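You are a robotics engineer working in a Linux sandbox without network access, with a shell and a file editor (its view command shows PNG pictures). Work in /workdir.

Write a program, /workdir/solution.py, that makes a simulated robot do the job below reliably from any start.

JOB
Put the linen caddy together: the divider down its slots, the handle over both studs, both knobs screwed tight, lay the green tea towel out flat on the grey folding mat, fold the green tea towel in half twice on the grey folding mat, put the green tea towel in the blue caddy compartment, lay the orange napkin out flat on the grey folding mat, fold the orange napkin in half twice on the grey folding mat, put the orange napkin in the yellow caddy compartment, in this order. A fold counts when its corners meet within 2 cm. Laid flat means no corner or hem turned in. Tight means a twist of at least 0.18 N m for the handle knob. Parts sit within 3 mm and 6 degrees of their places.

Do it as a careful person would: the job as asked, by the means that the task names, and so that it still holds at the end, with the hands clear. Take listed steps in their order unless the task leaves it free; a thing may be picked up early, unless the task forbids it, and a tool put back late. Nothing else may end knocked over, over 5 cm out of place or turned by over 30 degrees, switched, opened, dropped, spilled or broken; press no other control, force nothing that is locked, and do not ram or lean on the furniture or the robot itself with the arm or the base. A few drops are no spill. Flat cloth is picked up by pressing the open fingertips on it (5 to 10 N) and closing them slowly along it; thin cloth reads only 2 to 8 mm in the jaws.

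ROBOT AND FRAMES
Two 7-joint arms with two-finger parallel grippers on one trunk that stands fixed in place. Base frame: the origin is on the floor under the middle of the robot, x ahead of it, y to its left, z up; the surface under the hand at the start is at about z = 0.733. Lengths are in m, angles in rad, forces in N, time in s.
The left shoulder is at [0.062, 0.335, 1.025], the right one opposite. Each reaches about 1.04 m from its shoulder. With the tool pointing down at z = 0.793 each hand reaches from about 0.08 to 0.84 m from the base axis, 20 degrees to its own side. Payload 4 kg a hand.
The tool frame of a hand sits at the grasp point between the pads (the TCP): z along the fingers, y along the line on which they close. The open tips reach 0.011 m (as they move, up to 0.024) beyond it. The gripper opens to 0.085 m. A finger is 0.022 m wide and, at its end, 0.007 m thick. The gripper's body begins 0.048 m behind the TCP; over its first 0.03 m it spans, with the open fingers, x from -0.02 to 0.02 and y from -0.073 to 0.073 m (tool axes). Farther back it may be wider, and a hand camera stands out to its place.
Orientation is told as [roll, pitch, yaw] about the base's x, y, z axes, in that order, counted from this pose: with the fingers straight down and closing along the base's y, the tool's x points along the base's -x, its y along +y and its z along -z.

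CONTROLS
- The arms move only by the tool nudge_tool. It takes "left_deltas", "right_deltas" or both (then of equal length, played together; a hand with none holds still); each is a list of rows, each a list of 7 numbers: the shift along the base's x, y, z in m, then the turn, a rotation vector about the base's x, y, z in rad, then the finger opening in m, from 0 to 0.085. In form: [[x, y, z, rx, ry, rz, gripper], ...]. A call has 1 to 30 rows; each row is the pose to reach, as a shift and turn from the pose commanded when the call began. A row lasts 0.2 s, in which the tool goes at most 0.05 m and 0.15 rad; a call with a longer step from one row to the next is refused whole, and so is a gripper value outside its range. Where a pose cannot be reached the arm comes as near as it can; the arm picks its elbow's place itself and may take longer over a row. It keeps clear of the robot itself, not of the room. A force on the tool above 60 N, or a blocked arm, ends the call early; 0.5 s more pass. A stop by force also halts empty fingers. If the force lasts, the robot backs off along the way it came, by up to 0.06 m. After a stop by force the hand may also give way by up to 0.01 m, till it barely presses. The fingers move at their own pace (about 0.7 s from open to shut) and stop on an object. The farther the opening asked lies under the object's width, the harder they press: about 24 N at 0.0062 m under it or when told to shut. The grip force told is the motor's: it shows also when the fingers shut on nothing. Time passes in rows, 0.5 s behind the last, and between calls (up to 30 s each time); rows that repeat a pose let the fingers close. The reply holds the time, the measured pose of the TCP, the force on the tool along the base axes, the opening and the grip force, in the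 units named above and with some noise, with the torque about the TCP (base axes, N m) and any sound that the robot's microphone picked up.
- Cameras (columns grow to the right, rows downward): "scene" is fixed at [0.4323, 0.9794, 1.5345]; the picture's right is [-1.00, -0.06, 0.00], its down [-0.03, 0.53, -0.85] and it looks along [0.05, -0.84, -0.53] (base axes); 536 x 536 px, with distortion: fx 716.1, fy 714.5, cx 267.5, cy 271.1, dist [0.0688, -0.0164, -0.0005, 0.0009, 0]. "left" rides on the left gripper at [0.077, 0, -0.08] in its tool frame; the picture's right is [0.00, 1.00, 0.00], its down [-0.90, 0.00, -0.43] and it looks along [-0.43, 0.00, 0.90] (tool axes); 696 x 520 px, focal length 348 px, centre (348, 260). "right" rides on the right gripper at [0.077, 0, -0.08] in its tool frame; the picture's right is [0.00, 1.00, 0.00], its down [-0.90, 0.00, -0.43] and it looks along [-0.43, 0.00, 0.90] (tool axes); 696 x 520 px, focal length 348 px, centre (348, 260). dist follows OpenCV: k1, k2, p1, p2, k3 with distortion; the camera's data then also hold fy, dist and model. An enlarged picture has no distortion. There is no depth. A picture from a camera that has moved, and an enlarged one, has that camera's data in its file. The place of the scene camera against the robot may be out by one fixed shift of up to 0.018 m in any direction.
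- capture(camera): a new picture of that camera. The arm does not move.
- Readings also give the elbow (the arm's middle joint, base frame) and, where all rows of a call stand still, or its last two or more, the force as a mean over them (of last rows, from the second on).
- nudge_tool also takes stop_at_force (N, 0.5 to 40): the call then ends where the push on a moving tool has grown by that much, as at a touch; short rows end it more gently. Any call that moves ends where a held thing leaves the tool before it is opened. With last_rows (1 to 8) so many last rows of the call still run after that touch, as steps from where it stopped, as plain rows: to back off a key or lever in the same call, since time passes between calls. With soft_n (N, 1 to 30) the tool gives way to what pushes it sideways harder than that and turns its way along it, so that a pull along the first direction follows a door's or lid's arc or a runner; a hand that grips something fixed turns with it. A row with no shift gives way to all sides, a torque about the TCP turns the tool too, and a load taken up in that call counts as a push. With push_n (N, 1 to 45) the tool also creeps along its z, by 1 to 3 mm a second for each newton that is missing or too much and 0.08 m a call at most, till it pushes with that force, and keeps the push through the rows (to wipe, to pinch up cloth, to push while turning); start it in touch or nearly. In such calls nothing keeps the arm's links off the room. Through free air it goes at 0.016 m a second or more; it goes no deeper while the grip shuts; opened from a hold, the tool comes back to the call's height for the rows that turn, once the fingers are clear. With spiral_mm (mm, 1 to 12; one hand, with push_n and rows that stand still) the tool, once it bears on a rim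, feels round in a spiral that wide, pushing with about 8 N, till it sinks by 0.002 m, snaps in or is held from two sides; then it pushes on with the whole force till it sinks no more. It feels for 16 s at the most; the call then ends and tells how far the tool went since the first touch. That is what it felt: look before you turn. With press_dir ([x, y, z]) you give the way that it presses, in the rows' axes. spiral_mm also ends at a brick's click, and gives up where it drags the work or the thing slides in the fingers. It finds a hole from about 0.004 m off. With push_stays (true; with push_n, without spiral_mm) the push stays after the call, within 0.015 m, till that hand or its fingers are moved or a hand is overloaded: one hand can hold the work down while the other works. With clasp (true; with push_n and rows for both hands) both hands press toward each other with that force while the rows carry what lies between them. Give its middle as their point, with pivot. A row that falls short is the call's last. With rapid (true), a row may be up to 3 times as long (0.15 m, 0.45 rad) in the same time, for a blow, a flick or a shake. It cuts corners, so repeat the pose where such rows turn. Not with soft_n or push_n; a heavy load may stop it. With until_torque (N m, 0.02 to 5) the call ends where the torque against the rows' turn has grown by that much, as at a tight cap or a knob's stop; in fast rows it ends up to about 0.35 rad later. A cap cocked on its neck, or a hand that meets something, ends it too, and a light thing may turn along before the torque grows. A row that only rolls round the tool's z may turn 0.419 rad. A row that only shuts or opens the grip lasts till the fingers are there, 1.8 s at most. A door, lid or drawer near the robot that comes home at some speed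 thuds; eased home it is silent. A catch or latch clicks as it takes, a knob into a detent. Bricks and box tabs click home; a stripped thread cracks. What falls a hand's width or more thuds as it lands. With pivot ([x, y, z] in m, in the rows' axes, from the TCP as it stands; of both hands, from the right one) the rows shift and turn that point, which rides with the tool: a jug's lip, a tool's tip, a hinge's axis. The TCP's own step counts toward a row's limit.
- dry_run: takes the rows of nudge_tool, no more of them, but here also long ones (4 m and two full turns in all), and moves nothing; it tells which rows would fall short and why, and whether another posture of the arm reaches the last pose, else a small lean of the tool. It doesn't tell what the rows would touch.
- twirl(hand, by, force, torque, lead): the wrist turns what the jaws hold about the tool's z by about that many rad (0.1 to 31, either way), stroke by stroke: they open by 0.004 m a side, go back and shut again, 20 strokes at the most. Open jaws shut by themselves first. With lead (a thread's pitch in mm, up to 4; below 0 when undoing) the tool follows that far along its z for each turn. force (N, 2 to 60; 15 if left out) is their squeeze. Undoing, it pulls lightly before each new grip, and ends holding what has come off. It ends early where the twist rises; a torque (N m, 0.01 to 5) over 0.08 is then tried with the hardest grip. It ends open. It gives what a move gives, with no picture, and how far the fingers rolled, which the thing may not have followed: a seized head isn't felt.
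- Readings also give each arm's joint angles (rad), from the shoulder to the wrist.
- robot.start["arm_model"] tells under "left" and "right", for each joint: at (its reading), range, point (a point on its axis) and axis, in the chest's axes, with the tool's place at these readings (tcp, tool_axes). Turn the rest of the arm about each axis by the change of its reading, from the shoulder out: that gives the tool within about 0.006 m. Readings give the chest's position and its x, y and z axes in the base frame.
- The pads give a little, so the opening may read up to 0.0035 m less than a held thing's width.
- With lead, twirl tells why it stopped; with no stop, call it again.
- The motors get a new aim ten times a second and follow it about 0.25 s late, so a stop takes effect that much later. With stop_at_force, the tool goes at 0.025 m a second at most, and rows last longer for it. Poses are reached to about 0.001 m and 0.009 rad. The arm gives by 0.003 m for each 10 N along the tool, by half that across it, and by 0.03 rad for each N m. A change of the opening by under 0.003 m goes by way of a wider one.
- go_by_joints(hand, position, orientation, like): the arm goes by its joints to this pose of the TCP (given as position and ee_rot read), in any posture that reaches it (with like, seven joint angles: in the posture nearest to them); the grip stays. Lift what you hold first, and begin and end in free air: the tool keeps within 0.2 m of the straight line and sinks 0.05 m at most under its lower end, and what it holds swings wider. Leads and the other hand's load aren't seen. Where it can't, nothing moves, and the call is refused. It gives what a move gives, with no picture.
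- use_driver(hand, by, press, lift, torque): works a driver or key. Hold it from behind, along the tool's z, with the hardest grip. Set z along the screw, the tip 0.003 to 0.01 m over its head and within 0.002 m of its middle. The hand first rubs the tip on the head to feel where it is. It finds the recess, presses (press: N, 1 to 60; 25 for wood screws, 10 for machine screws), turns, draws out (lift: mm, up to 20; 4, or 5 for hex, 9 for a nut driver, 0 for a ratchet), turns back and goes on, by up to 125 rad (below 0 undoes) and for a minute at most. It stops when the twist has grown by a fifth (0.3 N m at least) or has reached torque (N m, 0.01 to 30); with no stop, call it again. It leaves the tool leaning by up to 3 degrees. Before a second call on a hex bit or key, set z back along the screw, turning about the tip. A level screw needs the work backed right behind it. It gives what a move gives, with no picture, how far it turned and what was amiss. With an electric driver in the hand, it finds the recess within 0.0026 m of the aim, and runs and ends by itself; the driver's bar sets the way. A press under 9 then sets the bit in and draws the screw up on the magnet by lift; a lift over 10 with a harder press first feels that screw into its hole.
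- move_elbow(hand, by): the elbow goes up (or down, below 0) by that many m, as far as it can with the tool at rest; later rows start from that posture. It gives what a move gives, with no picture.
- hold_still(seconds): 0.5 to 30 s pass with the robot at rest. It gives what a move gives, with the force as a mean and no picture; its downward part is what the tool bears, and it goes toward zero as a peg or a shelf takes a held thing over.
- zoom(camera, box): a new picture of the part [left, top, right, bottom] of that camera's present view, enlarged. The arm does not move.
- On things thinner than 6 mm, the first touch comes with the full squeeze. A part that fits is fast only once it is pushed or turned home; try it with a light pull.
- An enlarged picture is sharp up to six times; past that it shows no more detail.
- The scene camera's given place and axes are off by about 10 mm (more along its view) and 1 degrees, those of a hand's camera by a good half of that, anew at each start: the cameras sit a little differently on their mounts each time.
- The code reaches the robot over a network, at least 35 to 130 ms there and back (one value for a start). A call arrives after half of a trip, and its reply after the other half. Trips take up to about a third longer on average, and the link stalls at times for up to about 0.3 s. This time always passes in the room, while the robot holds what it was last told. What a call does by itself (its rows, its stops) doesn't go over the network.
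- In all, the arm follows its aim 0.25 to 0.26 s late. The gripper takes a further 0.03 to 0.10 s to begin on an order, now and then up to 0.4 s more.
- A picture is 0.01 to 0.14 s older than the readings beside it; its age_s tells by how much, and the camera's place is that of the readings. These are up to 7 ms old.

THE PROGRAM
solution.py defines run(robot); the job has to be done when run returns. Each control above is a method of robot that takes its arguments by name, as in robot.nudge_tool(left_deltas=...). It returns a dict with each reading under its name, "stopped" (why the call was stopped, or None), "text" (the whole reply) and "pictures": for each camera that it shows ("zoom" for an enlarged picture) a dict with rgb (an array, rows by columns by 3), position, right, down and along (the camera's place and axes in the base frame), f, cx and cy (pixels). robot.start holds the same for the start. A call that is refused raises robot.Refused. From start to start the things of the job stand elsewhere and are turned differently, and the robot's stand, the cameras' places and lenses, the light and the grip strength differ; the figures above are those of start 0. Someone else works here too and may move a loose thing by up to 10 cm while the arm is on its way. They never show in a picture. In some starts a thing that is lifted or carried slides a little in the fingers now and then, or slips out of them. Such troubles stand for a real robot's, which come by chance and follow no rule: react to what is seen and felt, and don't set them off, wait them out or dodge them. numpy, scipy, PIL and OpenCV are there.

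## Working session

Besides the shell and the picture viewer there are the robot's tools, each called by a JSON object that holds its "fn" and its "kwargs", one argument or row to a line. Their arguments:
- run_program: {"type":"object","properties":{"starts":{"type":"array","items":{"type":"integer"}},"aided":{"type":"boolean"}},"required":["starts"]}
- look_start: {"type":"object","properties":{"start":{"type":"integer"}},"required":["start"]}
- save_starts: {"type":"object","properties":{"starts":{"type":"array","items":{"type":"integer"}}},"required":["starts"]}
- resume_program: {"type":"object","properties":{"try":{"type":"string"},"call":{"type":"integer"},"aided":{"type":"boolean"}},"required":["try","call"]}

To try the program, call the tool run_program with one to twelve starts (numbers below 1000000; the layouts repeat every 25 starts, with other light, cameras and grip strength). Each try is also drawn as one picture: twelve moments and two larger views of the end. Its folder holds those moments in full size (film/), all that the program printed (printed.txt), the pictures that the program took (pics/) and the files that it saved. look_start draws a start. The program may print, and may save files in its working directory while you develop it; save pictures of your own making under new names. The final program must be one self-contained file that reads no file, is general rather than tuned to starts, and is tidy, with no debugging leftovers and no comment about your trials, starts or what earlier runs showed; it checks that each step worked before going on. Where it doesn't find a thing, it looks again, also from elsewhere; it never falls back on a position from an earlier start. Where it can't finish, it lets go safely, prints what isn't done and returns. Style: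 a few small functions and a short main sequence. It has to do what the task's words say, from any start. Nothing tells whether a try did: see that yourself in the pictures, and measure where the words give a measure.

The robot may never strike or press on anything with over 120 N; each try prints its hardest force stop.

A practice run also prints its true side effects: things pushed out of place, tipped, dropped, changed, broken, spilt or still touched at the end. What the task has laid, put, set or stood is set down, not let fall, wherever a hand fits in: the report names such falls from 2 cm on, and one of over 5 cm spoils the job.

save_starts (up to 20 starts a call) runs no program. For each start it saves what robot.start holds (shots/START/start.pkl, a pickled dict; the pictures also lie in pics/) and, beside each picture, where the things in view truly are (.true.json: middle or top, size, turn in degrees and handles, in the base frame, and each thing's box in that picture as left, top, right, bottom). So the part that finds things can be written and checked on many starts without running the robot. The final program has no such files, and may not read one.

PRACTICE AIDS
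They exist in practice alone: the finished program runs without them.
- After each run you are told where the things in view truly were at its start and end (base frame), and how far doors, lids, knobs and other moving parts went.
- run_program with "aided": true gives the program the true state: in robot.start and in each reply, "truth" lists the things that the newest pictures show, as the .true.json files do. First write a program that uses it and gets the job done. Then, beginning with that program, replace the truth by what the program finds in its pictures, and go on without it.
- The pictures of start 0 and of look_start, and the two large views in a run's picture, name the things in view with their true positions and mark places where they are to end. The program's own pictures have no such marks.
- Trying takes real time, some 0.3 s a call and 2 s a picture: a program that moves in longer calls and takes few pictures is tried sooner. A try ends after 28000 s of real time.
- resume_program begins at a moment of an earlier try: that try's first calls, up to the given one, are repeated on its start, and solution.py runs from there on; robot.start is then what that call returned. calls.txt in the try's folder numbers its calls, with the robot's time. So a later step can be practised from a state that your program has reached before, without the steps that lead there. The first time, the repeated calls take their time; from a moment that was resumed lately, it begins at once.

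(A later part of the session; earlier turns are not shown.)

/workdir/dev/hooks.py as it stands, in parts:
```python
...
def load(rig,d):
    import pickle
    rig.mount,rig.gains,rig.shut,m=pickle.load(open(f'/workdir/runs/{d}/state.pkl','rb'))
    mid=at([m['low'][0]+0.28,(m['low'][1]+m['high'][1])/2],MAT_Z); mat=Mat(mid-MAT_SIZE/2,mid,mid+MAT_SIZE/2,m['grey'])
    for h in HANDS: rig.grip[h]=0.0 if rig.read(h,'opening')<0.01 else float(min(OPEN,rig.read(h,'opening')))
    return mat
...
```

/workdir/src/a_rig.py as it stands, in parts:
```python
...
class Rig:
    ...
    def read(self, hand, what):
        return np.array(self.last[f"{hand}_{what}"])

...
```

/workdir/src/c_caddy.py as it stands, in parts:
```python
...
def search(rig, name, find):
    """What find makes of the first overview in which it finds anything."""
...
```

```bash
cd /workdir && cat src/b_see.py && cat dev/hooks.py && cat dev/m_t.py && cat dev/m_r.py && cat dev/build.sh && cat dev/last.sh
```

```text
# ---------------------------------------------------------------- seeing

# Hue from and to (a full circle is 180), and the least saturation.
COLOURS = {"red": (-8, 7, 95), "orange": (7, 15, 140), "yellow": (19, 29, 130), "green": (36, 58, 70),
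           "mint": (59, 85, 38), "blue": (97, 115, 65)}


def disc(radius):
    return cv2.getStructuringElement(cv2.MORPH_ELLIPSE, (2 * radius + 1,) * 2)


def opened(mask, radius):
    return cv2.morphologyEx(mask.astype(np.uint8), cv2.MORPH_OPEN, disc(radius)) > 0


def closed(mask, radius):
    return cv2.morphologyEx(mask.astype(np.uint8), cv2.MORPH_CLOSE, disc(radius)) > 0


def coloured(rgb, colour):
    low, high, saturation = COLOURS[colour]
    hsv = cv2.cvtColor(rgb, cv2.COLOR_RGB2HSV)
    return ((hsv[..., 0] / 2 - low) % 180 <= high - low) & (hsv[..., 1] * 255 > saturation) & (hsv[..., 2] > 18)


class View:
    """A hand camera's picture, with its colour cast and its place on the mount put right."""

    def __init__(self, picture, mount, gains):
        self.picture = picture
        self.rgb = cv2.GaussianBlur((picture["rgb"] * gains).astype(np.float32), (0, 0), 0.8)
        self.f, self.centre = picture["f"], np.array([picture["cx"], picture["cy"]]) - 0.5
        self.remount(mount)

    def remount(self, mount):
        axes = np.array([self.picture[k] for k in ("right", "down", "along")])
        self.eye = self.picture["position"] + mount[:3] @ axes
        self.axes = Rotation.from_rotvec(mount[3:]).as_matrix() @ axes
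        return self

    def pixels(self, points):
        local = (points - self.eye) @ self.axes.T
        return self.centre + self.f * local[..., :2] / np.maximum(local[..., 2:], 1e-3)

    def rays(self, pixels):
        return np.insert((pixels - self.centre) / self.f, 2, 1, axis=-1) @ self.axes

    def unhidden(self):
        """Where the picture is not taken up by the hand's own fingers."""
        dark = self.rgb.max(axis=2) < 0.45 * np.median(self.rgb.max(axis=2)[:300])
        dark[:300] = False
        labels = cv2.connectedComponents(closed(dark, 4).astype(np.uint8))[1]
        fingers = np.isin(labels, labels[-1][dark[-1]])
        return cv2.dilate(fingers.astype(np.uint8), disc(5)) == 0


class Plan:
    """A view redrawn from above for the level of its middle: rows run along x, columns along y."""

    def __init__(self, view, middle, half, step=0.001):
        self.step, self.corner = step, middle - [half, half, 0]
        cells = np.moveaxis(np.indices((int(2 * half / step) + 1,) * 2), 0, -1)
        pixels = view.pixels(self.points(cells)).astype(np.float32)
        self.rgb = cv2.remap(view.rgb, pixels, None, cv2.INTER_LINEAR)
        self.seen = cv2.remap(view.unhidden().astype(np.float32), pixels, None, cv2.INTER_LINEAR) > 0.99

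    def points(self, cells):
        return self.corner + np.insert(np.asarray(cells) * self.step, 2, 0, axis=-1)

    def cells(self, points):
        cells = np.rint((points - self.corner)[..., :2] / self.step).astype(int)
        return tuple(np.moveaxis(np.clip(cells, 0, len(self.seen) - 1), -1, 0))

    def outlines(self, mask):
        """The outlines of a mask's patches, the largest first."""
        found = cv2.findContours(mask.astype(np.uint8), cv2.RETR_EXTERNAL, cv2.CHAIN_APPROX_NONE)[0]
        return [self.points(c[:, 0, ::-1]) for c in sorted(found, key=cv2.contourArea, reverse=True) if len(c) > 20]


class Box:
    """The smallest rectangle round level points: its middle, length, width and the way along its length."""

    def __init__(self, points):
        (x, y), size, degrees = cv2.minAreaRect(np.float32(points[:, :2] * 1000))
        self.middle = np.array([x / 1000, y / 1000, points[0, 2]])
        self.width, self.length = np.sort(size) / 1000
        self.along = toward(np.radians(degrees + 90 * (size[1] > size[0])))


def spot(view, near, radius, within, by_colour=False):
    """The middle of the round spot near a point that stands out most from an even surround, or None."""
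    step = radius / 10
    plan = Plan(view, near, within + 2 * radius, step)
    shade = np.log(plan.rgb + 15)
    shade -= 0.9 * by_colour * shade.mean(axis=2, keepdims=True)
    reach = np.hypot(*np.indices((41, 41)) - 20)
    core, ring = (np.float32(k / k.sum()) for k in (reach <= 10, (reach > 14) & (reach <= 19)))
    inside, around = cv2.filter2D(shade, -1, core), cv2.filter2D(shade, -1, ring)
    uneven = np.sqrt(np.abs(cv2.filter2D(shade ** 2, -1, ring) - around ** 2).sum(axis=2))
    score = (np.linalg.norm(inside - around, axis=2) - 2 * uneven)[20:-20, 20:-20]
    row, column = np.unravel_index(score.argmax(), score.shape)
    window = np.s_[row:row + 41, column:column + 41]
    if score.max() < 0.05 or not plan.seen[window].all():
        return None
    contrast = (shade[window] - around[row + 20, column + 20]) @ (inside - around)[row + 20, column + 20]
    outlines = plan.outlines((contrast > 0.55 * np.median(contrast[core > 0])) & (reach < 16))
    spot.score = score.max()  # DEV
    return Box(outlines[0]).middle + [row * step, column * step, 0] if outlines else None


def fit_mount(views, sightings, marks):
    """The shift and turn of a camera on its mount that make its sightings (view, mark, pixel) of marks agree."""
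    def misses(guess):
        places = np.c_[guess[6:].reshape(-1, 2), marks[:, 2]]
        seen = [views[v].remount(guess[:6]).pixels(places[m]) - pixel for v, m, pixel in sightings]
        return np.r_[np.ravel(seen), guess[:3] / 0.02, guess[3:6] / 0.04]
    fit = least_squares(misses, np.r_[np.zeros(6), marks[:, :2].ravel()], loss="soft_l1", f_scale=0.5, x_scale=0.001)
    return fit.x[:6], np.percentile(np.abs(fit.fun), 80)

import sys, time, traceback, functools; sys.path.insert(0,'/workdir/dev')
from util import Log
RB=None
def note(*a): RB.note(*a)
def start(robot):
    global RB
    RB=Log(robot); return Rig(RB)
def finish(): print(round(time.time()-RB.t0),'s',' '*3000)
K=[0]
def save(rgb,tag):
    cv2.imwrite(f'v{K[0]:02d}_{tag}.png',np.uint8(np.clip(rgb,0,255))[...,::-1]); K[0]+=1
def TC(cloth): return np.array(RB.truth[cloth.name]['own_corners'])
import pickle
def draw(shape,cloth,tag,marks=()):
    pl=shape.plan; im=np.ascontiguousarray(np.uint8(pl.rgb.clip(0,255)))
    P=lambda p:tuple(int(c) for c in pl.cells(np.asarray(p))[::-1])
    for c in (shape.corners() if shape.stray()>0.025 else shape.quad()): cv2.line(im,P(c.tip-c.inward*0.005),P(c.tip-c.inward*0.025),(0,0,255),1)
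    for c in marks: cv2.line(im,P(c.tip-c.inward*0.005),P(c.tip-c.inward*0.025),(255,255,0),3)
    if cloth.name in RB.truth:
        for c in TC(cloth): cv2.circle(im,P(c),4,(255,0,255),2)
        tag+=f"_o{RB.truth[cloth.name]['lies_open']:.2f}"
    tag+=f"_a{shape.area/cloth.width/cloth.length:.2f}"
    r,c=pl.cells(shape.middle); h=170; r=int(np.clip(r,h,len(im)-h)); c=int(np.clip(c,h,len(im)-h))
    pickle.dump(dict(outline=shape.outline,rgb=np.uint8(pl.rgb.clip(0,255)),corner=pl.corner,step=pl.step,truth=RB.truth.get(cloth.name),cloth=tuple(cloth)),open(f's{K[0]:02d}.pkl','wb'))
    save(im[r-h:r+h,c-h:c+h],tag)
_pinch=pinch
def pinch(rig,hand,*a,**k):
    try: return _pinch(rig,hand,*a,**k)
    finally: print(f'{hand[0]}{rig.width(hand)*1000:.1f}',end=' ')
_taut=pull_taut
def pull_taut(*a):
    r=_taut(*a); print(f't{r*100:.0f}',end=' '); return r
def quick(rig,seat=True):
    del PROBES[9:]
    """calibration and an aided assembly without screwing"""
    for h in HANDS: rig.park(h); rig.ease(h)
    mat=search(rig,'mat',mat_in); rig.gains[RIGHT]=125/mat.grey
    for h in (RIGHT,LEFT): retry(3,calibrate,rig,mat,h)
    rig.fingers(HANDS,0); rig.fingers(HANDS,0)
    for h in HANDS: rig.shut[h]=float(rig.read(h,'opening'))
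    RB.f.write(f'# cal {rig.mount[RIGHT]*1000} {rig.gains[RIGHT]}\n')
    import pickle; pickle.dump((rig.mount,rig.gains,rig.shut,mat._asdict()),open('state.pkl','wb'))
    for part,n,dy in ((DIVIDER,'caddy divider',0),(HANDLE,'caddy handle',0),(KNOB,'handle knob0',-0.117),(KNOB,'handle knob1',0.117)):
        for k in range(4):
            if k or part is DIVIDER: rig.look(RIGHT,mat.middle-0.1*ASIDE,0.55,np.pi)
            if n not in RB.truth: break
            t=RB.truth[n]; p=np.array(t['centre']); yaw=4.71 if part is KNOB else wrist_yaw(RIGHT,p,np.radians(t['yaw']),4.71)
            if p[1]<mat.low[1] or p[2]<0.7: break
            try:
                g=reaching(RIGHT,at(p,part.take_z if p[2]>0.75 or not k else 0.758),yaw); rig.travel({RIGHT:shifted(g,0.04*UP)},OPEN if t['tilt'] else part.width+0.024)
                if apart(RB.truth[n]['centre'],p)>0.002: continue
                rig.go({RIGHT:g}); rig.settle(RIGHT,g); rig.fingers([RIGHT],0)
                if rig.width(RIGHT)<0.005: raise Failed('empty')
                c=RB.truth['linen caddy']; a=np.radians(c['yaw']+90); place=np.array(c['centre'])+toward(a)*0.02+toward(a+np.pi/2)*dy
                if seat and k<2 and not t['tilt']: seat_part(rig,part,rig.pose(RIGHT),place,1.5*np.pi+a)
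                else: rig.travel({RIGHT:reaching(RIGHT,np.array([mat.low[0]-0.07,-0.65,0.85]),4.71)}); rig.fingers([RIGHT],OPEN)
                break
            except Failed as e: print(n,str(e)[-40:])
    note('assembled')
    return mat
def load(rig,d):
    import pickle
    rig.mount,rig.gains,rig.shut,m=pickle.load(open(f'/workdir/runs/{d}/state.pkl','rb'))
    mid=at([m['low'][0]+0.28,(m['low'][1]+m['high'][1])/2],MAT_Z); mat=Mat(mid-MAT_SIZE/2,mid,mid+MAT_SIZE/2,m['grey'])
    for h in HANDS: rig.grip[h]=0.0 if rig.read(h,'opening')<0.01 else float(min(OPEN,rig.read(h,'opening')))
    return mat
def snap(rig,point,size=0.05,cam='scene',tag=''):
    p=RB._r.start['pictures'].get('scene') if cam=='scene' and 'scene' in RB._r.start.get('pictures',{}) else None
    if p is None:
        if cam!='scene' or not hasattr(snap,'p'): p=RB.capture(camera=cam)['pictures'][cam]
        if cam=='scene': p=snap.p=getattr(snap,'p',p)
    l=np.array([p[k] for k in('right','down','along')])@(np.array(point)-p['position']); u=np.array([p['cx'],p['cy']])+p['f']*l[:2]/l[2]; r=max(p['f']*size/l[2],12)
    H,W=p['rgb'].shape[:2]; u=np.clip(u,r,[W-r,H-r])
    save(RB.zoom(camera=cam,box=[int(u[0]-r),int(u[1]-r),int(u[0]+r),int(u[1]+r)])['pictures']['zoom']['rgb'],f'{RB.n}{tag}')
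_find=find_cloth
def meet(cloth):
    T=TC(cloth); D=np.linalg.norm(T[:,None]-T,axis=2); o=RB.truth[cloth.name]['lies_open']
    if D.max()<0.1: return f'_m{D.max()*1000:.0f}'
    m=np.sort(D,axis=1)[:,1]
    return f'_m{m[T[:,1].argmax()]*1000:.0f},{m[T[:,1].argmin()]*1000:.0f}' if m.max()<0.06 else ''
def find_cloth(rig,mat,cloth,near):
    s=_find(rig,mat,cloth,near)
    if cloth.name in RB.truth:
        print(f"|{K[0]}@{RB.n} o{RB.truth[cloth.name]['lies_open']*100:.0f}{meet(cloth)}",end=' '); draw(s,cloth,meet(cloth))
    else: print(f"|{K[0]}@{RB.n}",end=' '); draw(s,cloth,'')
    return s
def run(robot):
    rig=start(robot)
    try:
        mat=quick(rig)
        for cloth in (TOWEL,NAPKIN):
            shape=lay_flat(rig,mat,cloth); print('FLAT')
            shape=fold_twice(rig,mat,cloth,shape); floor=stow(rig,mat,cloth,shape)
            v=rig.look(RIGHT,floor.middle,0.35,np.pi/2,0.2); save(Plan(v,floor.middle,0.17).rgb,meet(cloth)); print('IN',meet(cloth),RB.truth[cloth.name]['top_z'])
    except Exception: traceback.print_exc(file=sys.stdout,limit=0)
    finish()
def run(robot):
    rig=start(robot)
    try:
        for h in HANDS: rig.park(h); rig.ease(h)
        for x,y in ((0.34,-0.1),(0.34,-0.37),(0.41,0.0),(0.41,-0.37)):
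          for lean,tau in ((0.15,-1),(0.35,-1),(0.55,-1),(0.785,0),(0.35,1),(0.55,1)):
            def P(d): return {h:tips_at(h,[x+d*(h==RIGHT),y],0.075,(0 if h==LEFT else np.pi)-SIDE[h]*tau*np.pi/4,toward((0 if h==LEFT else np.pi)-SIDE[h]*tau*np.pi/4)*lean) for h in HANDS}
            if (tau<0)!=(y>-0.2) and tau: continue
            rig.move({h:shifted(p,0.03*UP) for h,p in P(0.3).items()},0.042); rig.move(P(0.3)); r0=[k for k in rig.last if 'reach' in k]
            rig.move(P(0.08),speed=0.1)
            T={h:rig.pose(h)[:3]+axes_of(rig.pose(h))[:,2]*TIP for h in HANDS}
            print(x,y,lean,tau,'d %.3f gap %.3f'%(apart(*T.values()),gap(*map(rig.pose,HANDS))),T[LEFT].round(2),rig.read(LEFT,'elbow').round(2),rig.read(RIGHT,'elbow').round(2),len(r0),[v[14:50] for k,v in rig.last.items() if 'reach' in k])
        for h in HANDS: rig.park(h)
        t=time.time(); r=robot.dry_run(**{h+'_deltas':[rig.row(rig.pose(h),P(d)[h],0.04) for d in (0.3,0.02)] for h in HANDS}); print(time.time()-t,r)
    except Exception: traceback.print_exc(file=sys.stdout,limit=-3)
    finish()
#!/bin/bash
# build.sh [devmain.py] : concatenates src into solution.py (with the dev main if given)
cd /workdir
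cat src/[a-y]_*.py > solution.py
[ -f src/z_main.py ] && cat src/z_main.py >> solution.py
[ -n "$1" ] && cat dev/hooks.py $1 >> solution.py
python -m py_compile solution.py
#!/bin/bash
# last.sh n cols width : prints and montages the newest n runs
cd /workdir
ds=$(ls -dt runs/* | head -${1:-1} | sort -V)
for d in $ds; do echo $d; sed "s/, /,/g; s/  */ /g" $d/printed.txt | cut -c1-${W:-260}; done
f=$(for d in $ds; do ls $d/v*.png 2>/dev/null; done)
[ -n "$f" ] && dev/mont.py view/a.png ${2:-4} ${3:-420} $f
date
```

```bash
cd /workdir && cat src/c_caddy.py && cat dev/util.py
```

```text
# ---------------------------------------------------------------- finding the things on the table

Mat, MAT_SIZE = namedtuple("Mat", "low middle high grey"), np.array([0.56, 0.45, 0])
FLOOR_Z, STUD_Z, STUD_SPAN, SLOT_FROM_END = 0.736, 0.868, 0.234, 0.254
LEAST_TURN = 25  # rad that a knob must have run down its stud before a stiff twist means that it is tight
# Colour, length, width, top when lying on the mat, and the TCP's height to take it, once it has entered and when seated.
Part = namedtuple("Part", "name colour length width top take_z enter_z seat_z")
DIVIDER = Part("divider", "red", 0.212, 0.015, 0.789, 0.782, 0.893, 0.785)
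HANDLE = Part("handle", "mint", 0.264, 0.026, 0.749, 0.758, 0.9, 0.875)
KNOB = Part("knob", None, 0.03, 0.03, 0.748, 0.760, 0.903, 0.8985)
PROBES = sorted(((along, across) for along in range(-3, 4) for across in (-1, 0, 1)), key=lambda p: np.hypot(*p))
OVERVIEWS = (([0.56, -0.3, MAT_Z], 0.45), ([0.5, -0.3, MAT_Z], np.pi), ([0.55, -0.25, MAT_Z], 1.5 * np.pi),
             ([0.55, -0.5, MAT_Z], 0.5 * np.pi))


def search(rig, name, find):
    """What find makes of the first overview in which it finds anything."""
    for point, yaw in OVERVIEWS:
        found = find(rig.look(RIGHT, np.array(point), 0.55, yaw))
        if found is not None:
            return found
    raise Failed(f"the {name} is nowhere to be seen")


def table_plan(view, z):
    return Plan(view, np.array([0.55, -0.3, z]), 0.55, 0.002)


def mat_in(view):
    """The mat: the largest even grey patch. Its colour comes with it."""
    plan = table_plan(view, MAT_Z)
    shade = np.log(plan.rgb + 1)
    dull = plan.seen & (np.ptp(shade, axis=2) < 0.2)
    dull[:, :200] = dull[:, 400:] = dull[:200] = dull[350:] = False
    grey = np.median(plan.rgb[dull], axis=0)
    shade = cv2.blur(shade - np.log(grey + 1), (3, 3))
    for outline in plan.outlines(opened((np.ptp(shade, axis=2) < 0.07) & (np.abs(shade[..., 1] + 0.1) < 0.35), 6))[:1]:
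        low, high = np.percentile(outline, [3, 97], axis=0)
        if 0.45 < high[0] - low[0] < MAT_SIZE[0] + 0.03 and abs(high[1] - low[1] - MAT_SIZE[1]) < 0.02:
            middle = at([low[0] + MAT_SIZE[0] / 2, (low[1] + high[1]) / 2], MAT_Z)  # the far edge may lie in shadow
            return Mat(middle - MAT_SIZE / 2, middle, middle + MAT_SIZE / 2, grey)
    return None


def floor_in(view, colour):
    plan = table_plan(view, FLOOR_Z)
    boxes = [Box(o) for o in plan.outlines(opened(coloured(plan.rgb, colour), 2))[:1]]
    return boxes[0] if boxes and boxes[0].width > 0.1 else None


def slot_in(view):
    """The middle of the strip between the caddy's two floors and the way along it."""
    blue, yellow = floor_in(view, "blue"), floor_in(view, "yellow")
    if blue is None or yellow is None:
        return None
    ways = [toward(heading(blue.along) + quarter * np.pi / 2) for quarter in range(4)]
    quarter = np.argmax(np.dot(ways, yellow.middle - blue.middle))
    end = blue.middle - ways[quarter] * (blue.width if quarter % 2 else blue.length) / 2
    return end + ways[quarter] * SLOT_FROM_END, np.cross(UP, ways[quarter])


def find_stud(rig, near):
    near = at(near, STUD_Z)
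    for height in (0.16, 0.15, 0.19):
        found = spot(rig.look(RIGHT, near, height, 0.5 * np.pi, 0), near, 0.0032, 0.02, by_colour=True)
        if found is not None and apart(found, near) < 0.005:
            return found
        near = near if found is None else found
    raise Failed("a stud is not to be seen")


def stud_places(rig):
    middle = search(rig, "caddy", slot_in)[0]
    slot = slot_in(rig.look(RIGHT, middle, 0.38, 0.5 * np.pi, 0.17))
    if slot is None:
        raise Failed("the caddy is not where it was seen")
    return [slot[0] + slot[1] * STUD_SPAN * end for end in (-0.5, 0.5)]


def part_in(plan, part, mat, near):
    """The box of the loose part nearest to a point, or None."""
    if part.colour:
        mask = closed(coloured(plan.rgb, part.colour), 2)
    else:
        value = plan.rgb.max(axis=2)
        mask = plan.seen & (value < 0.55 * cv2.medianBlur(np.uint8(value.clip(0, 255)), int(0.04 / plan.step) * 2 + 1))
        mask = binary_fill_holes(closed(mask, round(0.004 / plan.step)))
    boxes = [Box(o) for o in plan.outlines(opened(mask, round(0.003 / plan.step)))]
    boxes = [b for b in boxes if -0.008 < b.length - part.length < 0.012 + 0.15 * part.length
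             and b.width > 0.8 * part.width and np.all(b.middle[:2] > mat.low[:2] - [0.01, 0.0])
             and np.all(b.middle[:2] < mat.high[:2] + [0.01, 0.1])]
    return min(boxes, key=lambda b: apart(b.middle, near), default=None)


def holes_in(view, box):
    return [spot(view, box.middle + box.along * STUD_SPAN * end, 0.0045, 0.015) for end in (-0.5, 0.5)]


def find_part(rig, mat, part):
    return search(rig, part.name, lambda view: part_in(table_plan(view, part.top), part, mat, mat.middle))


def calibrate(rig, mat, hand):
    """Finds how the hand's camera sits on its mount from the handle's holes, seen from all round."""
    box = find_part(rig, mat, HANDLE)
    marks = np.array([box.middle + box.along * STUD_SPAN * end for end in (-0.5, 0.5)])
    rig.park(OTHER[hand])
    aim = min(marks, key=lambda m: apart(m, SHOULDER[hand] + 0.3 * AHEAD)) * 0.4 + box.middle * 0.6
    views, sightings = [], []
    for turn, height in ((0.5, 0.38), (1.7, 0.27), (2.9, 0.4), (4.1, 0.27), (5.3, 0.35)):
        views.append(rig.look(hand, aim, height, heading(aim - SHOULDER[hand]) + turn))
        sightings += [(len(views) - 1, m, views[-1].pixels(p)) for m, p in enumerate(holes_in(views[-1], box))
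                      if p is not None]
    rig.park(LEFT)
    mount, miss = fit_mount(views, sightings, marks) if len(sightings) > 5 else (None, np.inf)
    if miss > 0.6:
        raise Failed("the handle's holes were not seen well from all round")
    plans = [Plan(view, mat.middle, 0.2, 0.005) for view in views]
    grey = np.median(np.vstack([plan.rgb[plan.seen] for plan in plans]), axis=0)
    rig.mount[hand], rig.gains[hand] = mount, rig.gains[hand] * 125 / grey


# ---------------------------------------------------------------- putting the caddy together

def knob_yaw(rig, box, post, plan):
    """The yaw that keeps the hand and its camera off the caddy's post and the fingers off dark things."""
    def room(yaw):
        x, y = -toward(yaw), toward(yaw + np.pi / 2)
        corners = box.middle + np.array([0.095 * x, -0.065 * x, 0.06 * y, -0.06 * y, 0.08 * x + 0.04 * y, 0.08 * x - 0.04 * y])
        under = plan.rgb[plan.cells(box.middle + np.outer([-0.035, 0.035], y))].min() / np.median(plan.rgb)
        return min(apart(corners, post).min(), 0.06) + 0.1 * min(under, 0.6) - 0.001 * abs(yaw - np.pi / 2)
    return max(heading(box.middle - SHOULDER[RIGHT]) + np.arange(0.4, 5.9, 0.1), key=room)


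def take_part(rig, mat, part, post):
    """Picks the part up after a last look from close by. Gives the pose of the grip."""
    box = find_part(rig, mat, part)
    for _ in range(4):
        yaw = 0.5 * np.pi if part is KNOB else wrist_yaw(RIGHT, box.middle, heading(box.along), 1.5 * np.pi)
        view = rig.look(RIGHT, box.middle, 0.27, yaw, 0 if part is KNOB else 0.38)
        plan = Plan(view, box.middle, 0.25)
        aim, box = box, part_in(plan, part, mat, box.middle) or find_part(rig, mat, part)
        if apart(aim.middle, box.middle) < 0.015 and apart(rig.pose(RIGHT), box.middle) < 0.15:
            break
    if part is KNOB:
        yaw = knob_yaw(rig, box, post, plan)
    else:
        holes = holes_in(view, box) if part is HANDLE else [None]
        if all(h is not None for h in holes):
            box.middle, box.along = np.mean(holes, axis=0), unit(holes[1] - holes[0])
        yaw = wrist_yaw(RIGHT, box.middle, heading(box.along), yaw)
    grip = reaching(RIGHT, at(box.middle, part.take_z), yaw)
    rig.travel({RIGHT: shifted(grip, 0.045 * UP)}, part.width + 0.024)
    rig.settle(RIGHT, shifted(grip, 0.045 * UP))
    if rig.lower(RIGHT, part.take_z, 8) > part.take_z + 0.004:
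        raise Failed(f"the fingers met something on the way to the {part.name}")
    rig.settle(RIGHT, grip)
    rig.fingers([RIGHT], 0)
    if abs(rig.width(RIGHT) - part.width + 0.001) > 0.003:
        rig.fingers([RIGHT], OPEN)
        raise Failed(f"the {part.name} is not in the fingers")
    return rig.pose(RIGHT)


def feel_down(rig, start, z, force):
    """Lowers the held part to a height, trying a little to each side where it catches. True if it gets there."""
    for probe in PROBES:
        above = shifted(level(start, rig.pose(RIGHT)[2]), axes_of(start) @ np.r_[probe, -3] * [0.0013, 0.001, 0.0013])
        if any(probe):
            rig.go({RIGHT: [level(rig.pose(RIGHT), above[2]), above]}, speed=0.02)
            rig.settle(RIGHT, above)
        if rig.lower(RIGHT, z - 0.003, force, 0.008) < z:
            return True
    return False


def spiral_down(rig, start, z, force):
    """As feel_down, for a part that is held firmly enough to be pressed on."""
    for width in (3, 4):
        if rig.lower(RIGHT, z - 0.003, 2 * force) > z:
            rig.call("nudge_tool", right_deltas=[[0.0] * 7] * 2, push_n=8, spiral_mm=width)
        if rig.pose(RIGHT)[2] < z:
            return True
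        rig.go({RIGHT: [level(rig.pose(RIGHT), start[2]), start]})
    return False


def seat_part(rig, part, grip, place, yaw):
    """Lowers the held part into its place, or else lays it back."""
    pitch = grip[4:] @ toward(grip[3])[:2]
    over = pose(at(place, 0.914), yaw, pitch * toward(yaw))
    rig.travel({RIGHT: shifted(over, 0.015 * UP)}, clear=0.96)
    rig.settle(RIGHT, over)
    seated = ((spiral_down if part is KNOB else feel_down)(rig, over, part.enter_z, 1.5)
              and feel_down(rig, rig.pose(RIGHT), part.seat_z + 0.0025, 4.5)
              and abs(rig.lower(RIGHT, part.seat_z - 0.008, 6, 0.008) - part.seat_z) < 0.003)
    if not seated:
        rig.travel({RIGHT: shifted(grip, 0.03 * UP)}, clear=0.96)
        rig.lower(RIGHT, grip[2] - 0.005, 4)
    rig.fingers([RIGHT], part.width + 0.02)
    if not seated:
        raise Failed(f"the {part.name} did not go into its place")


def fit_bar(rig, mat, part):
    far, near = (find_stud(rig, place) for place in stud_places(rig))
    grip = take_part(rig, mat, part, near)
    middle = (far + near) / 2
    seat_part(rig, part, grip, middle, wrist_yaw(RIGHT, middle, heading(near - far), grip[3]))


def fit_knob(rig, mat, end):
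    places = stud_places(rig)
    stud = find_stud(rig, places[end])
    seat_part(rig, KNOB, take_part(rig, mat, KNOB, places[1]), stud, 2.6)


def tighten(rig):
    """Screws the knob between the fingers down till it is tight. One that binds on the way is backed off."""
    turned = 0
    for _ in range(10):
        reply = rig.call("twirl", hand=RIGHT, by=31, lead=1.0, torque=0.25)
        turned += abs(reply["fingers rolled"])
        if reply["stopped"] and turned < LEAST_TURN:
            turned -= abs(rig.call("twirl", hand=RIGHT, by=-min(turned + 0.1, 6), lead=-1.0)["fingers rolled"])
        elif "torque asked" in (reply["stopped"] or ""):
            return
    raise Failed("a knob does not get tight")


def assemble(rig, mat):
    for part in (DIVIDER, HANDLE):
        retry(5, fit_bar, rig, mat, part)
    for end in (0, 1):
        retry(5, fit_knob, rig, mat, end)
        tighten(rig)
import time, numpy as np
np.set_printoptions(precision=4, suppress=True, linewidth=200)
class Log:
    """wraps robot; logs each call compactly"""
    def __init__(self, robot, level=1):
        self._r=robot; self.start=robot.start; self.Refused=robot.Refused; self.n=0; self.level=level
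        self.truth={}; self._upd(robot.start); self.f=open('log.txt','w'); self.t0=time.time(); self.t=0
    def _upd(self,r):
        k=0
        for t in r.get('truth') or []:
            n=t['name']
            if n=='handle knob': n+=str(k); k+=1
            self.truth[n]=t
    def __getattr__(self,name):
        fn=getattr(self._r,name)
        def f(**a):
            t=time.time()
            try: r=fn(**a)
            except self.Refused as e:
                self.n+=1; print(self.n,name,'REFUSED',e,file=self.f,flush=True); raise
            self.n+=1; self._upd(r); self.t=r.get('t',self.t)
            hs=[h for h in('left','right') if h+'_deltas' in a or a.get('hand')==h]
            o={k:(len(v) if 'deltas' in k else (np.round(v,3).tolist() if not isinstance(v,(str,bool)) else v)) for k,v in a.items()}
            s=f"{self.n} t={self.t} ({time.time()-t:.1f}s) {name} {o}"
            for h in hs:
                if h+'_position' in r: s+=f" | {h[0].upper()} p{r[h+'_position']} r{r[h+'_ee_rot']} F{r[h+'_contact_force']} M{r[h+'_moment']} o{r[h+'_opening']} g{r[h+'_grasp_force']} q7={r[h+'_joint angles'][6]}"
            std=('stopped','text','t','truth','pictures','taken','chest position','chest axes')
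            ex={k:v for k,v in r.items() if k not in std and not any(k==h+'_'+w for h in('left','right') for w in('position','ee_rot','contact_force','moment','opening','grasp_force','joint angles','elbow')) and 'joints allow' not in k}
            if r['stopped']: s+=f" STOP:{r['stopped']}"
            if ex and name!='zoom': s+=f" {ex}"
            print(s.replace(', ',','),file=self.f,flush=True)
            return r
        return f
    def note(self,*a):
        print(f'[{self.n} t={self.t}]',*a); print('#',*a,file=self.f,flush=True)
```

```bash
cd /workdir && for s in 9 11; do echo == $s; grep -nE "^(23[4-9]|24[0-9]) " runs/042_start$s/log.txt | cut -c1-420; done; ls runs/042_start9 | head -50
```

```text
== 9
236:234 t=475.4 (0.9s) nudge_tool {'right_deltas': 9} | R p[0.4005,-0.561,1.0502] r[-0.002,-0.002,-3.139] F[1.4,0.8,-0.5] M[-0.03,0.01,-0.03] o0.0853 g0.0 q7=0.864
237:235 t=482.2 (2.4s) nudge_tool {'left_deltas': 26} | L p[0.3415,-0.1052,0.8143] r[0.045,0.096,-2.29] F[-0.1,0.6,0.5] M[-0.03,0.0,0.02] o0.0415 g0.1 q7=-1.812
238:236 t=483.5 (0.8s) nudge_tool {'left_deltas': 3} | L p[0.3468,-0.104,0.773] r[0.051,0.105,-2.29] F[-0.2,-0.5,-0.4] M[0.0,0.02,0.01] o0.0415 g0.0 q7=-1.806
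239:237 t=485.1 (1.5s) nudge_tool {'left_deltas': 1,'stop_at_force': 3} | L p[0.3472,-0.1048,0.7576] r[0.052,0.103,-2.29] F[-0.3,-0.1,1.3] M[-0.04,0.02,0.0] o0.0418 g0.3 q7=-1.805 STOP:stopped in row 1 (left hand): the force on the tool changed by as much as was asked; the commanded pose now lies on the row's line,as far along as the tool got {'stopped in row 1 (left hand)': "the force on the tool changed by as much 
240:238 t=487.5 (3.9s) nudge_tool {'push_n': 6,'left_deltas': 9} | L p[0.3633,-0.1191,0.7598] r[0.059,0.1,-2.288] F[-1.1,0.8,5.0] M[-0.02,0.03,-0.05] o0.0019 g27.6 q7=-1.794
241:239 t=490.9 (5.2s) nudge_tool {'right_deltas': 14} | R p[0.5495,-0.0915,0.8166] r[0.05,-0.1,2.414] F[0.9,0.0,0.6] M[-0.03,-0.03,0.0] o0.0424 g0.0 q7=-0.668
242:240 t=492.2 (1.9s) nudge_tool {'right_deltas': 3} | R p[0.5445,-0.0909,0.7714] r[0.051,-0.098,2.414] F[-0.1,-0.7,0.3] M[0.01,0.02,0.0] o0.0424 g0.0 q7=-0.67
243:241 t=493.8 (2.5s) nudge_tool {'right_deltas': 1,'stop_at_force': 3} | R p[0.5448,-0.0899,0.7572] r[0.048,-0.098,2.415] F[-0.2,-0.9,1.2] M[-0.01,0.0,-0.03] o0.0424 g0.1 q7=-0.663 STOP:stopped in row 1 (right hand): the force on the tool changed by as much as was asked; the commanded pose now lies on the row's line,as far along as the tool got {'stopped in row 1 (right hand)': "the force on the tool changed by as 
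244:242 t=496.2 (4.7s) nudge_tool {'push_n': 6,'right_deltas': 9} | R p[0.5318,-0.1052,0.7592] r[0.049,-0.098,2.424] F[0.5,0.9,5.1] M[0.0,-0.01,0.02] o0.0023 g27.7 q7=-0.618
245:243 t=498.4 (4.6s) nudge_tool {'left_deltas': 22,'right_deltas': 22} | L p[0.3589,-0.1567,0.8166] r[0.084,0.341,-2.833] F[0.1,-0.8,-0.1] M[-0.02,0.01,0.05] o0.0019 g27.8 q7=-1.595 | R p[0.5375,-0.1549,0.8225] r[0.08,-0.422,3.028] F[-0.9,0.0,-0.3] M[0.01,0.03,-0.04] o0.0023 g27.9 q7=-0.141 {'left hand out of reach,approached as far as the arm can': 'row 7 (row 7: the arm would meet the other arm; short by 0.015 m 
246:244 t=499.6 (1.8s) nudge_tool {'left_deltas': 1,'right_deltas': 1} | L p[0.359,-0.1566,0.8164] r[0.084,0.339,-2.831] F[-0.1,-0.1,0.0] M[0.02,0.02,-0.02] o0.0448 g0.1 q7=-1.595 | R p[0.5375,-0.1548,0.8224] r[0.08,-0.422,3.028] F[-0.1,0.9,-0.4] M[0.0,0.01,-0.01] o0.045 g0.0 q7=-0.141 {'left_mean force': [-0.1,-0.03,-0.1],'right_mean force': [-0.22,0.18,0.02]}
247:245 t=500.4 (0.7s) nudge_tool {'left_deltas': 2,'right_deltas': 2} | L p[0.357,-0.1573,0.8216] r[0.084,0.339,-2.831] F[-0.5,0.4,-0.6] M[0.01,0.03,-0.01] o0.0448 g0.1 q7=-1.597 | R p[0.5504,-0.1544,0.8505] r[0.082,-0.421,3.028] F[-0.3,-0.2,0.1] M[0.0,0.03,0.0] o0.045 g0.2 q7=-0.162 {'left hand out of reach,approached as far as the arm can': 'row 1 (row 1: the arm would meet the other arm; short by 0.025 m and 0.0 
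248:246 t=506.0 (2.0s) nudge_tool {'left_deltas': 18} | L p[0.3613,0.462,1.12] r[0.004,0.005,-2.847] F[0.7,0.5,-0.4] M[-0.08,0.02,0.01] o0.0448 g0.0 q7=0.14
249:247 t=508.2 (0.8s) nudge_tool {'right_deltas': 8} | R p[0.541,-0.3058,1.1412] r[0.0,0.0,-3.138] F[1.1,-0.1,-0.9] M[-0.04,0.0,0.01] o0.0851 g0.0 q7=0.145
250:248 t=508.2 (0.8s) capture {'camera': 'right'}
251:249 t=511.0 (1.0s) nudge_tool {'right_deltas': 9} | R p[0.3915,-0.3482,0.8166] r[0.002,-0.002,2.424] F[0.7,-0.8,-0.1] M[-0.02,0.0,0.01] o0.0 g21.6 q7=-0.14
== 11
236:234 t=514.3 (1.5s) nudge_tool {'right_deltas': 9} | R p[0.4006,-0.5613,1.0494] r[0.002,-0.004,3.14] F[0.9,0.1,-0.3] M[-0.01,0.03,-0.02] o0.0851 g0.1 q7=0.768
237:235 t=520.4 (2.8s) nudge_tool {'left_deltas': 26} | L p[0.3017,-0.107,0.8142] r[0.049,0.098,-2.32] F[0.1,-0.8,0.0] M[-0.03,-0.01,-0.03] o0.0425 g0.0 q7=-1.813
238:236 t=521.7 (0.5s) nudge_tool {'left_deltas': 3} | L p[0.3085,-0.1086,0.7727] r[0.049,0.096,-2.322] F[-0.6,-0.2,0.2] M[0.02,0.01,0.0] o0.0425 g0.0 q7=-1.792
239:237 t=523.3 (1.7s) nudge_tool {'left_deltas': 1,'stop_at_force': 3} | L p[0.3082,-0.1072,0.7574] r[0.049,0.104,-2.321] F[0.6,-0.2,1.4] M[0.01,-0.02,-0.01] o0.0425 g0.4 q7=-1.796 STOP:stopped in row 1 (left hand): the force on the tool changed by as much as was asked; the commanded pose now lies on the row's line,as far along as the tool got {'stopped in row 1 (left hand)': "the force on the tool changed by as muc
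240:238 t=526.3 (5.3s) nudge_tool {'push_n': 6,'left_deltas': 9} | L p[0.3228,-0.1212,0.7597] r[0.049,0.104,-2.33] F[-1.0,0.4,4.6] M[-0.04,0.0,-0.02] o0.002 g29.9 q7=-1.78
241:239 t=529.7 (5.6s) nudge_tool {'right_deltas': 14} | R p[0.513,-0.0979,0.8142] r[0.049,-0.101,2.396] F[0.7,-0.1,0.5] M[-0.03,0.0,-0.01] o0.0421 g0.0 q7=-0.822
242:240 t=531.0 (1.9s) nudge_tool {'right_deltas': 3} | R p[0.5004,-0.098,0.7726] r[0.049,-0.101,2.396] F[-0.4,-0.2,-0.3] M[-0.02,0.03,-0.01] o0.0421 g0.1 q7=-0.792
243:241 t=532.6 (2.3s) nudge_tool {'right_deltas': 1,'stop_at_force': 3} | R p[0.5014,-0.0981,0.7572] r[0.047,-0.101,2.396] F[-1.1,-1.0,1.6] M[0.0,-0.01,0.01] o0.0421 g0.1 q7=-0.782 STOP:stopped in row 1 (right hand): the force on the tool changed by as much as was asked; the commanded pose now lies on the row's line,as far along as the tool got {'stopped in row 1 (right hand)': "the force on the tool changed by as m
244:242 t=535.0 (4.1s) nudge_tool {'push_n': 6,'right_deltas': 9} | R p[0.4885,-0.1126,0.7593] r[0.049,-0.094,2.398] F[0.2,-0.2,6.4] M[-0.02,-0.05,0.01] o0.003 g29.8 q7=-0.756
245:243 t=538.8 (9.2s) nudge_tool {'left_deltas': 22,'right_deltas': 22} | L p[0.3103,-0.2378,0.8806] r[-0.002,0.597,3.138] F[1.5,-0.5,-0.5] M[-0.05,0.01,0.06] o0.0017 g30.5 q7=-1.625 | R p[0.5016,-0.245,0.8833] r[-0.063,-0.578,-3.032] F[-0.6,0.3,0.0] M[-0.04,-0.03,-0.04] o0.003 g29.5 q7=0.065 {'left hand out of reach,approached as far as the arm can': 'row 13 (row 13: the arm would meet the other arm; short by 0.012
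246:244 t=540.1 (2.4s) nudge_tool {'left_deltas': 1,'right_deltas': 1} | L p[0.3103,-0.238,0.8807] r[0.0,0.597,3.14] F[0.0,-0.1,-0.2] M[0.0,-0.02,0.02] o0.045 g0.0 q7=-1.625 | R p[0.5027,-0.2455,0.8831] r[-0.059,-0.578,-3.033] F[-0.4,-0.1,0.5] M[0.03,0.01,0.02] o0.0453 g0.1 q7=0.063 {'left_mean force': [0.07,0.05,-0.11],'right_mean force': [-0.21,0.0,0.2]}
247:245 t=541.1 (0.8s) nudge_tool {'left_deltas': 2,'right_deltas': 2} | L p[0.2777,-0.2371,0.9282] r[0.001,0.597,3.14] F[-0.2,-0.2,-1.0] M[0.0,0.0,0.0] o0.045 g0.1 q7=-1.649 | R p[0.5368,-0.2461,0.9303] r[-0.059,-0.576,-3.035] F[-0.1,-0.5,-0.9] M[-0.05,0.04,-0.02] o0.0453 g0.1 q7=0.042
248:246 t=545.2 (1.4s) nudge_tool {'left_deltas': 17} | L p[0.3599,0.4586,1.12] r[0.011,-0.007,3.138] F[0.4,0.3,-0.1] M[0.05,0.03,0.03] o0.045 g0.1 q7=0.044
249:247 t=547.0 (0.7s) nudge_tool {'right_deltas': 6} | R p[0.4966,-0.3058,1.1531] r[0.0,-0.005,3.138] F[-0.3,0.4,-0.1] M[-0.04,0.01,0.02] o0.0853 g0.0 q7=0.012
250:248 t=547.0 (0.6s) capture {'camera': 'right'}
251:249 t=549.8 (1.1s) nudge_tool {'right_deltas': 9} | R p[0.3455,-0.3485,0.8115] r[0.002,-0.101,2.403] F[-0.1,0.5,-0.3] M[0.02,0.03,0.01] o0.0 g23.1 q7=-0.243
calls.txt
film
film.png
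log.txt
pics
printed.txt
s00.pkl
s01.pkl
s02.pkl
s03.pkl
s04.pkl
s05.pkl
s06.pkl
s07.pkl
s08.pkl
s09.pkl
s10.pkl
s12.pkl
s13.pkl
s14.pkl
s15.pkl
s16.pkl
s17.pkl
s18.pkl
s19.pkl
s20.pkl
s21.pkl
s22.pkl
s23.pkl
s24.pkl
s25.pkl
solution.py
state.pkl
v00__o0.27_a0.24.png
v01__o0.48_a0.47.png
v02__o0.46_a0.44.png
v03__o0.77_a0.74.png
v04__o0.99_a0.97.png
v05__o1.00_a0.98.png
v06__o1.00_a0.99.png
v07__m27,8_o0.50_a0.50.png
v08__m14,7_o0.51_a0.50.png
v09__m21,7_o0.50_a0.50.png
v10__m21,7_o0.50_a0.50.png
v11_.png
v12__o0.28_a0.27.png
v13__o0.41_a0.40.png
v14__o0.41_a0.40.png
v15__o0.41_a0.40.png
v16__o0.41_a0.40.png
```

```bash
cd /workdir && cat > dev/an_fold.py <<'EOF'
import pickle,glob,re,sys,numpy as np
np.set_printoptions(precision=0,suppress=True,linewidth=200)
for d in sorted(glob.glob('runs/042_start*')):
    txt=open(d+'/printed.txt').read(); log=open(d+'/log.txt').read().splitlines()
    L={int(l.split()[0]):l for l in log if l[0].isdigit()}
    for m in re.finditer(r'\|(\d+)@(\d+) o\d+ FLAT\s+([lr][\d.]+) ([lr][\d.]+) \|(\d+)@(\d+) \S+ \|(\d+)@(\d+)',txt):
        k0,c0,p1,p2,k1,c1,k2,c2=m.groups()
        T=[np.array(pickle.load(open(f'{d}/s{int(k):02d}.pkl','rb'))['truth']['own_corners'])*1000 for k in (k0,k1,k2)]
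        o=[np.argmax(T[0]@v) for v in ([-1,1,0],[-1,-1,0],[1,-1,0],[1,1,0])]; T=[t[o] for t in T]
        P=lambda l,h:np.array(eval(re.search(h+r' p(\[.*?\])',l).group(1)))*1000
        pin={h:[P(L[c],h) for c in range(int(c0),int(c1)) if 'push_n' in L[c] and f'| {h} p' in L[c]][0] for h in 'LR'}
        rel=[L[c] for c in range(int(c0),int(c1)) if 'left_deltas' in L[c] and 'right_deltas' in L[c]][-2]
        print(d[-8:],p1,p2)
        for h,b,t in (('L',0,3),('R',1,2)):
            print('  ',h,'tip0-pinch',(T[0][t]-pin[h])[:2],'z',T[0][t][2]-733,'bot-rel',(T[0][b]-P(rel,h))[:2],'botmove',T[1][b]-T[0][b],'top-bot',T[1][t]-T[1][b],'ironed',T[2][t]-T[2][b],'botmove',T[2][b]-T[1][b])
EOF
python dev/an_fold.py; python - <<'EOF'
import pickle
t=pickle.load(open('/workdir/runs/042_start4/s10.pkl','rb'))['truth']; print(t)
EOF
```

```text
_start11 r1.8 l1.5
   L tip0-pinch [20. 21.] z 4.0 bot-rel [-18.  28.] botmove [-9. -4.  0.] top-bot [ 19. -17.   6.] ironed [ 19. -17.   6.] botmove [0. 2. 0.]
   R tip0-pinch [ 17. -17.] z 14.0 bot-rel [-29. -14.] botmove [-8. -1.  0.] top-bot [25. -2.  2.] ironed [25. -2.  2.] botmove [ 0. -1.  0.]
_start11 r1.8 l1.7
   L tip0-pinch [23.  9.] z 7.0 bot-rel [-16.  22.] botmove [ 1. -2.  0.] top-bot [  3. -19.  12.] ironed [  0. -16.   9.] botmove [0. 1. 0.]
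   R tip0-pinch [ 18. -20.] z 8.0 bot-rel [-17. -15.] botmove [-9.  3.  3.] top-bot [18. -4.  2.] ironed [17. -4.  2.] botmove [ 0.  0. -2.]
_start13 r1.8 l2.6
   L tip0-pinch [22.  9.] z 14.0 bot-rel [-17.  21.] botmove [-3.  8.  0.] top-bot [  6. -18.  13.] ironed [ -5. -12.   7.] botmove [0. 2. 0.]
   R tip0-pinch [ 28. -15.] z 10.0 bot-rel [-23. -15.] botmove [-3.  3.  0.] top-bot [-1.  0.  6.] ironed [-3.  0.  3.] botmove [ 0. -1.  0.]
_start13 r1.5 l1.7
   L tip0-pinch [20. 11.] z 7.0 bot-rel [-19.  20.] botmove [3. 3. 0.] top-bot [  3. -10.   5.] ironed [  1. -10.   1.] botmove [0. 0. 0.]
   R tip0-pinch [ 14. -26.] z 3.0 bot-rel [-18. -16.] botmove [-11.   1.   0.] top-bot [31.  6. 14.] ironed [25. -1. 15.] botmove [-2. -1.  0.]
2_start4 r1.4 l1.1
   L tip0-pinch [23. 14.] z 1.0 bot-rel [-24.  21.] botmove [7. 1. 0.] top-bot [ 17. -25.  11.] ironed [  5. -15.  12.] botmove [-1.  0.  0.]
   R tip0-pinch [ 16. -22.] z 12.0 bot-rel [-25. -20.] botmove [0. 4. 0.] top-bot [11. -7. 10.] ironed [11. -9.  6.] botmove [-2. -1.  0.]
2_start4 r1.5 l1.2
   L tip0-pinch [16. 13.] z 12.0 bot-rel [-9. 18.] botmove [-1.  4. -3.] top-bot [ -1. -12.  -1.] ironed [ -2. -11.   0.] botmove [-1.  0. -1.]
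   R tip0-pinch [ 17. -24.] z 4.0 bot-rel [-19. -17.] botmove [-4.  1. -1.] top-bot [21.  7.  6.] ironed [14.  0.  7.] botmove [ 0. -1. -1.]
2_start9 r1.7 l1.8
   L tip0-pinch [17.  9.] z 1.0 bot-rel [-23.  23.] botmove [0. 1. 0.] top-bot [ 11. -23.   9.] ironed [-2. -9. 10.] botmove [0. 0. 0.]
   R tip0-pinch [ 21. -24.] z 10.0 bot-rel [-18. -17.] botmove [  1.  -6. -11.] top-bot [0. 0. 8.] ironed [-3. -4.  5.] botmove [-2. -1. -8.]
{'name': 'green tea towel', 'centre': [0.558, -0.129, 0.734], 'corners': [[0.352, 0.016, 0.734], [0.365, -0.266, 0.734], [0.761, -0.268, 0.744], [0.764, 0.016, 0.734]], 'top_z': 0.744, 'own_corners': [[0.761, -0.268, 0.744], [0.764, 0.016, 0.734], [0.352, 0.016, 0.734], [0.365, -0.266, 0.734]], 'lies_open': 0.98}
```

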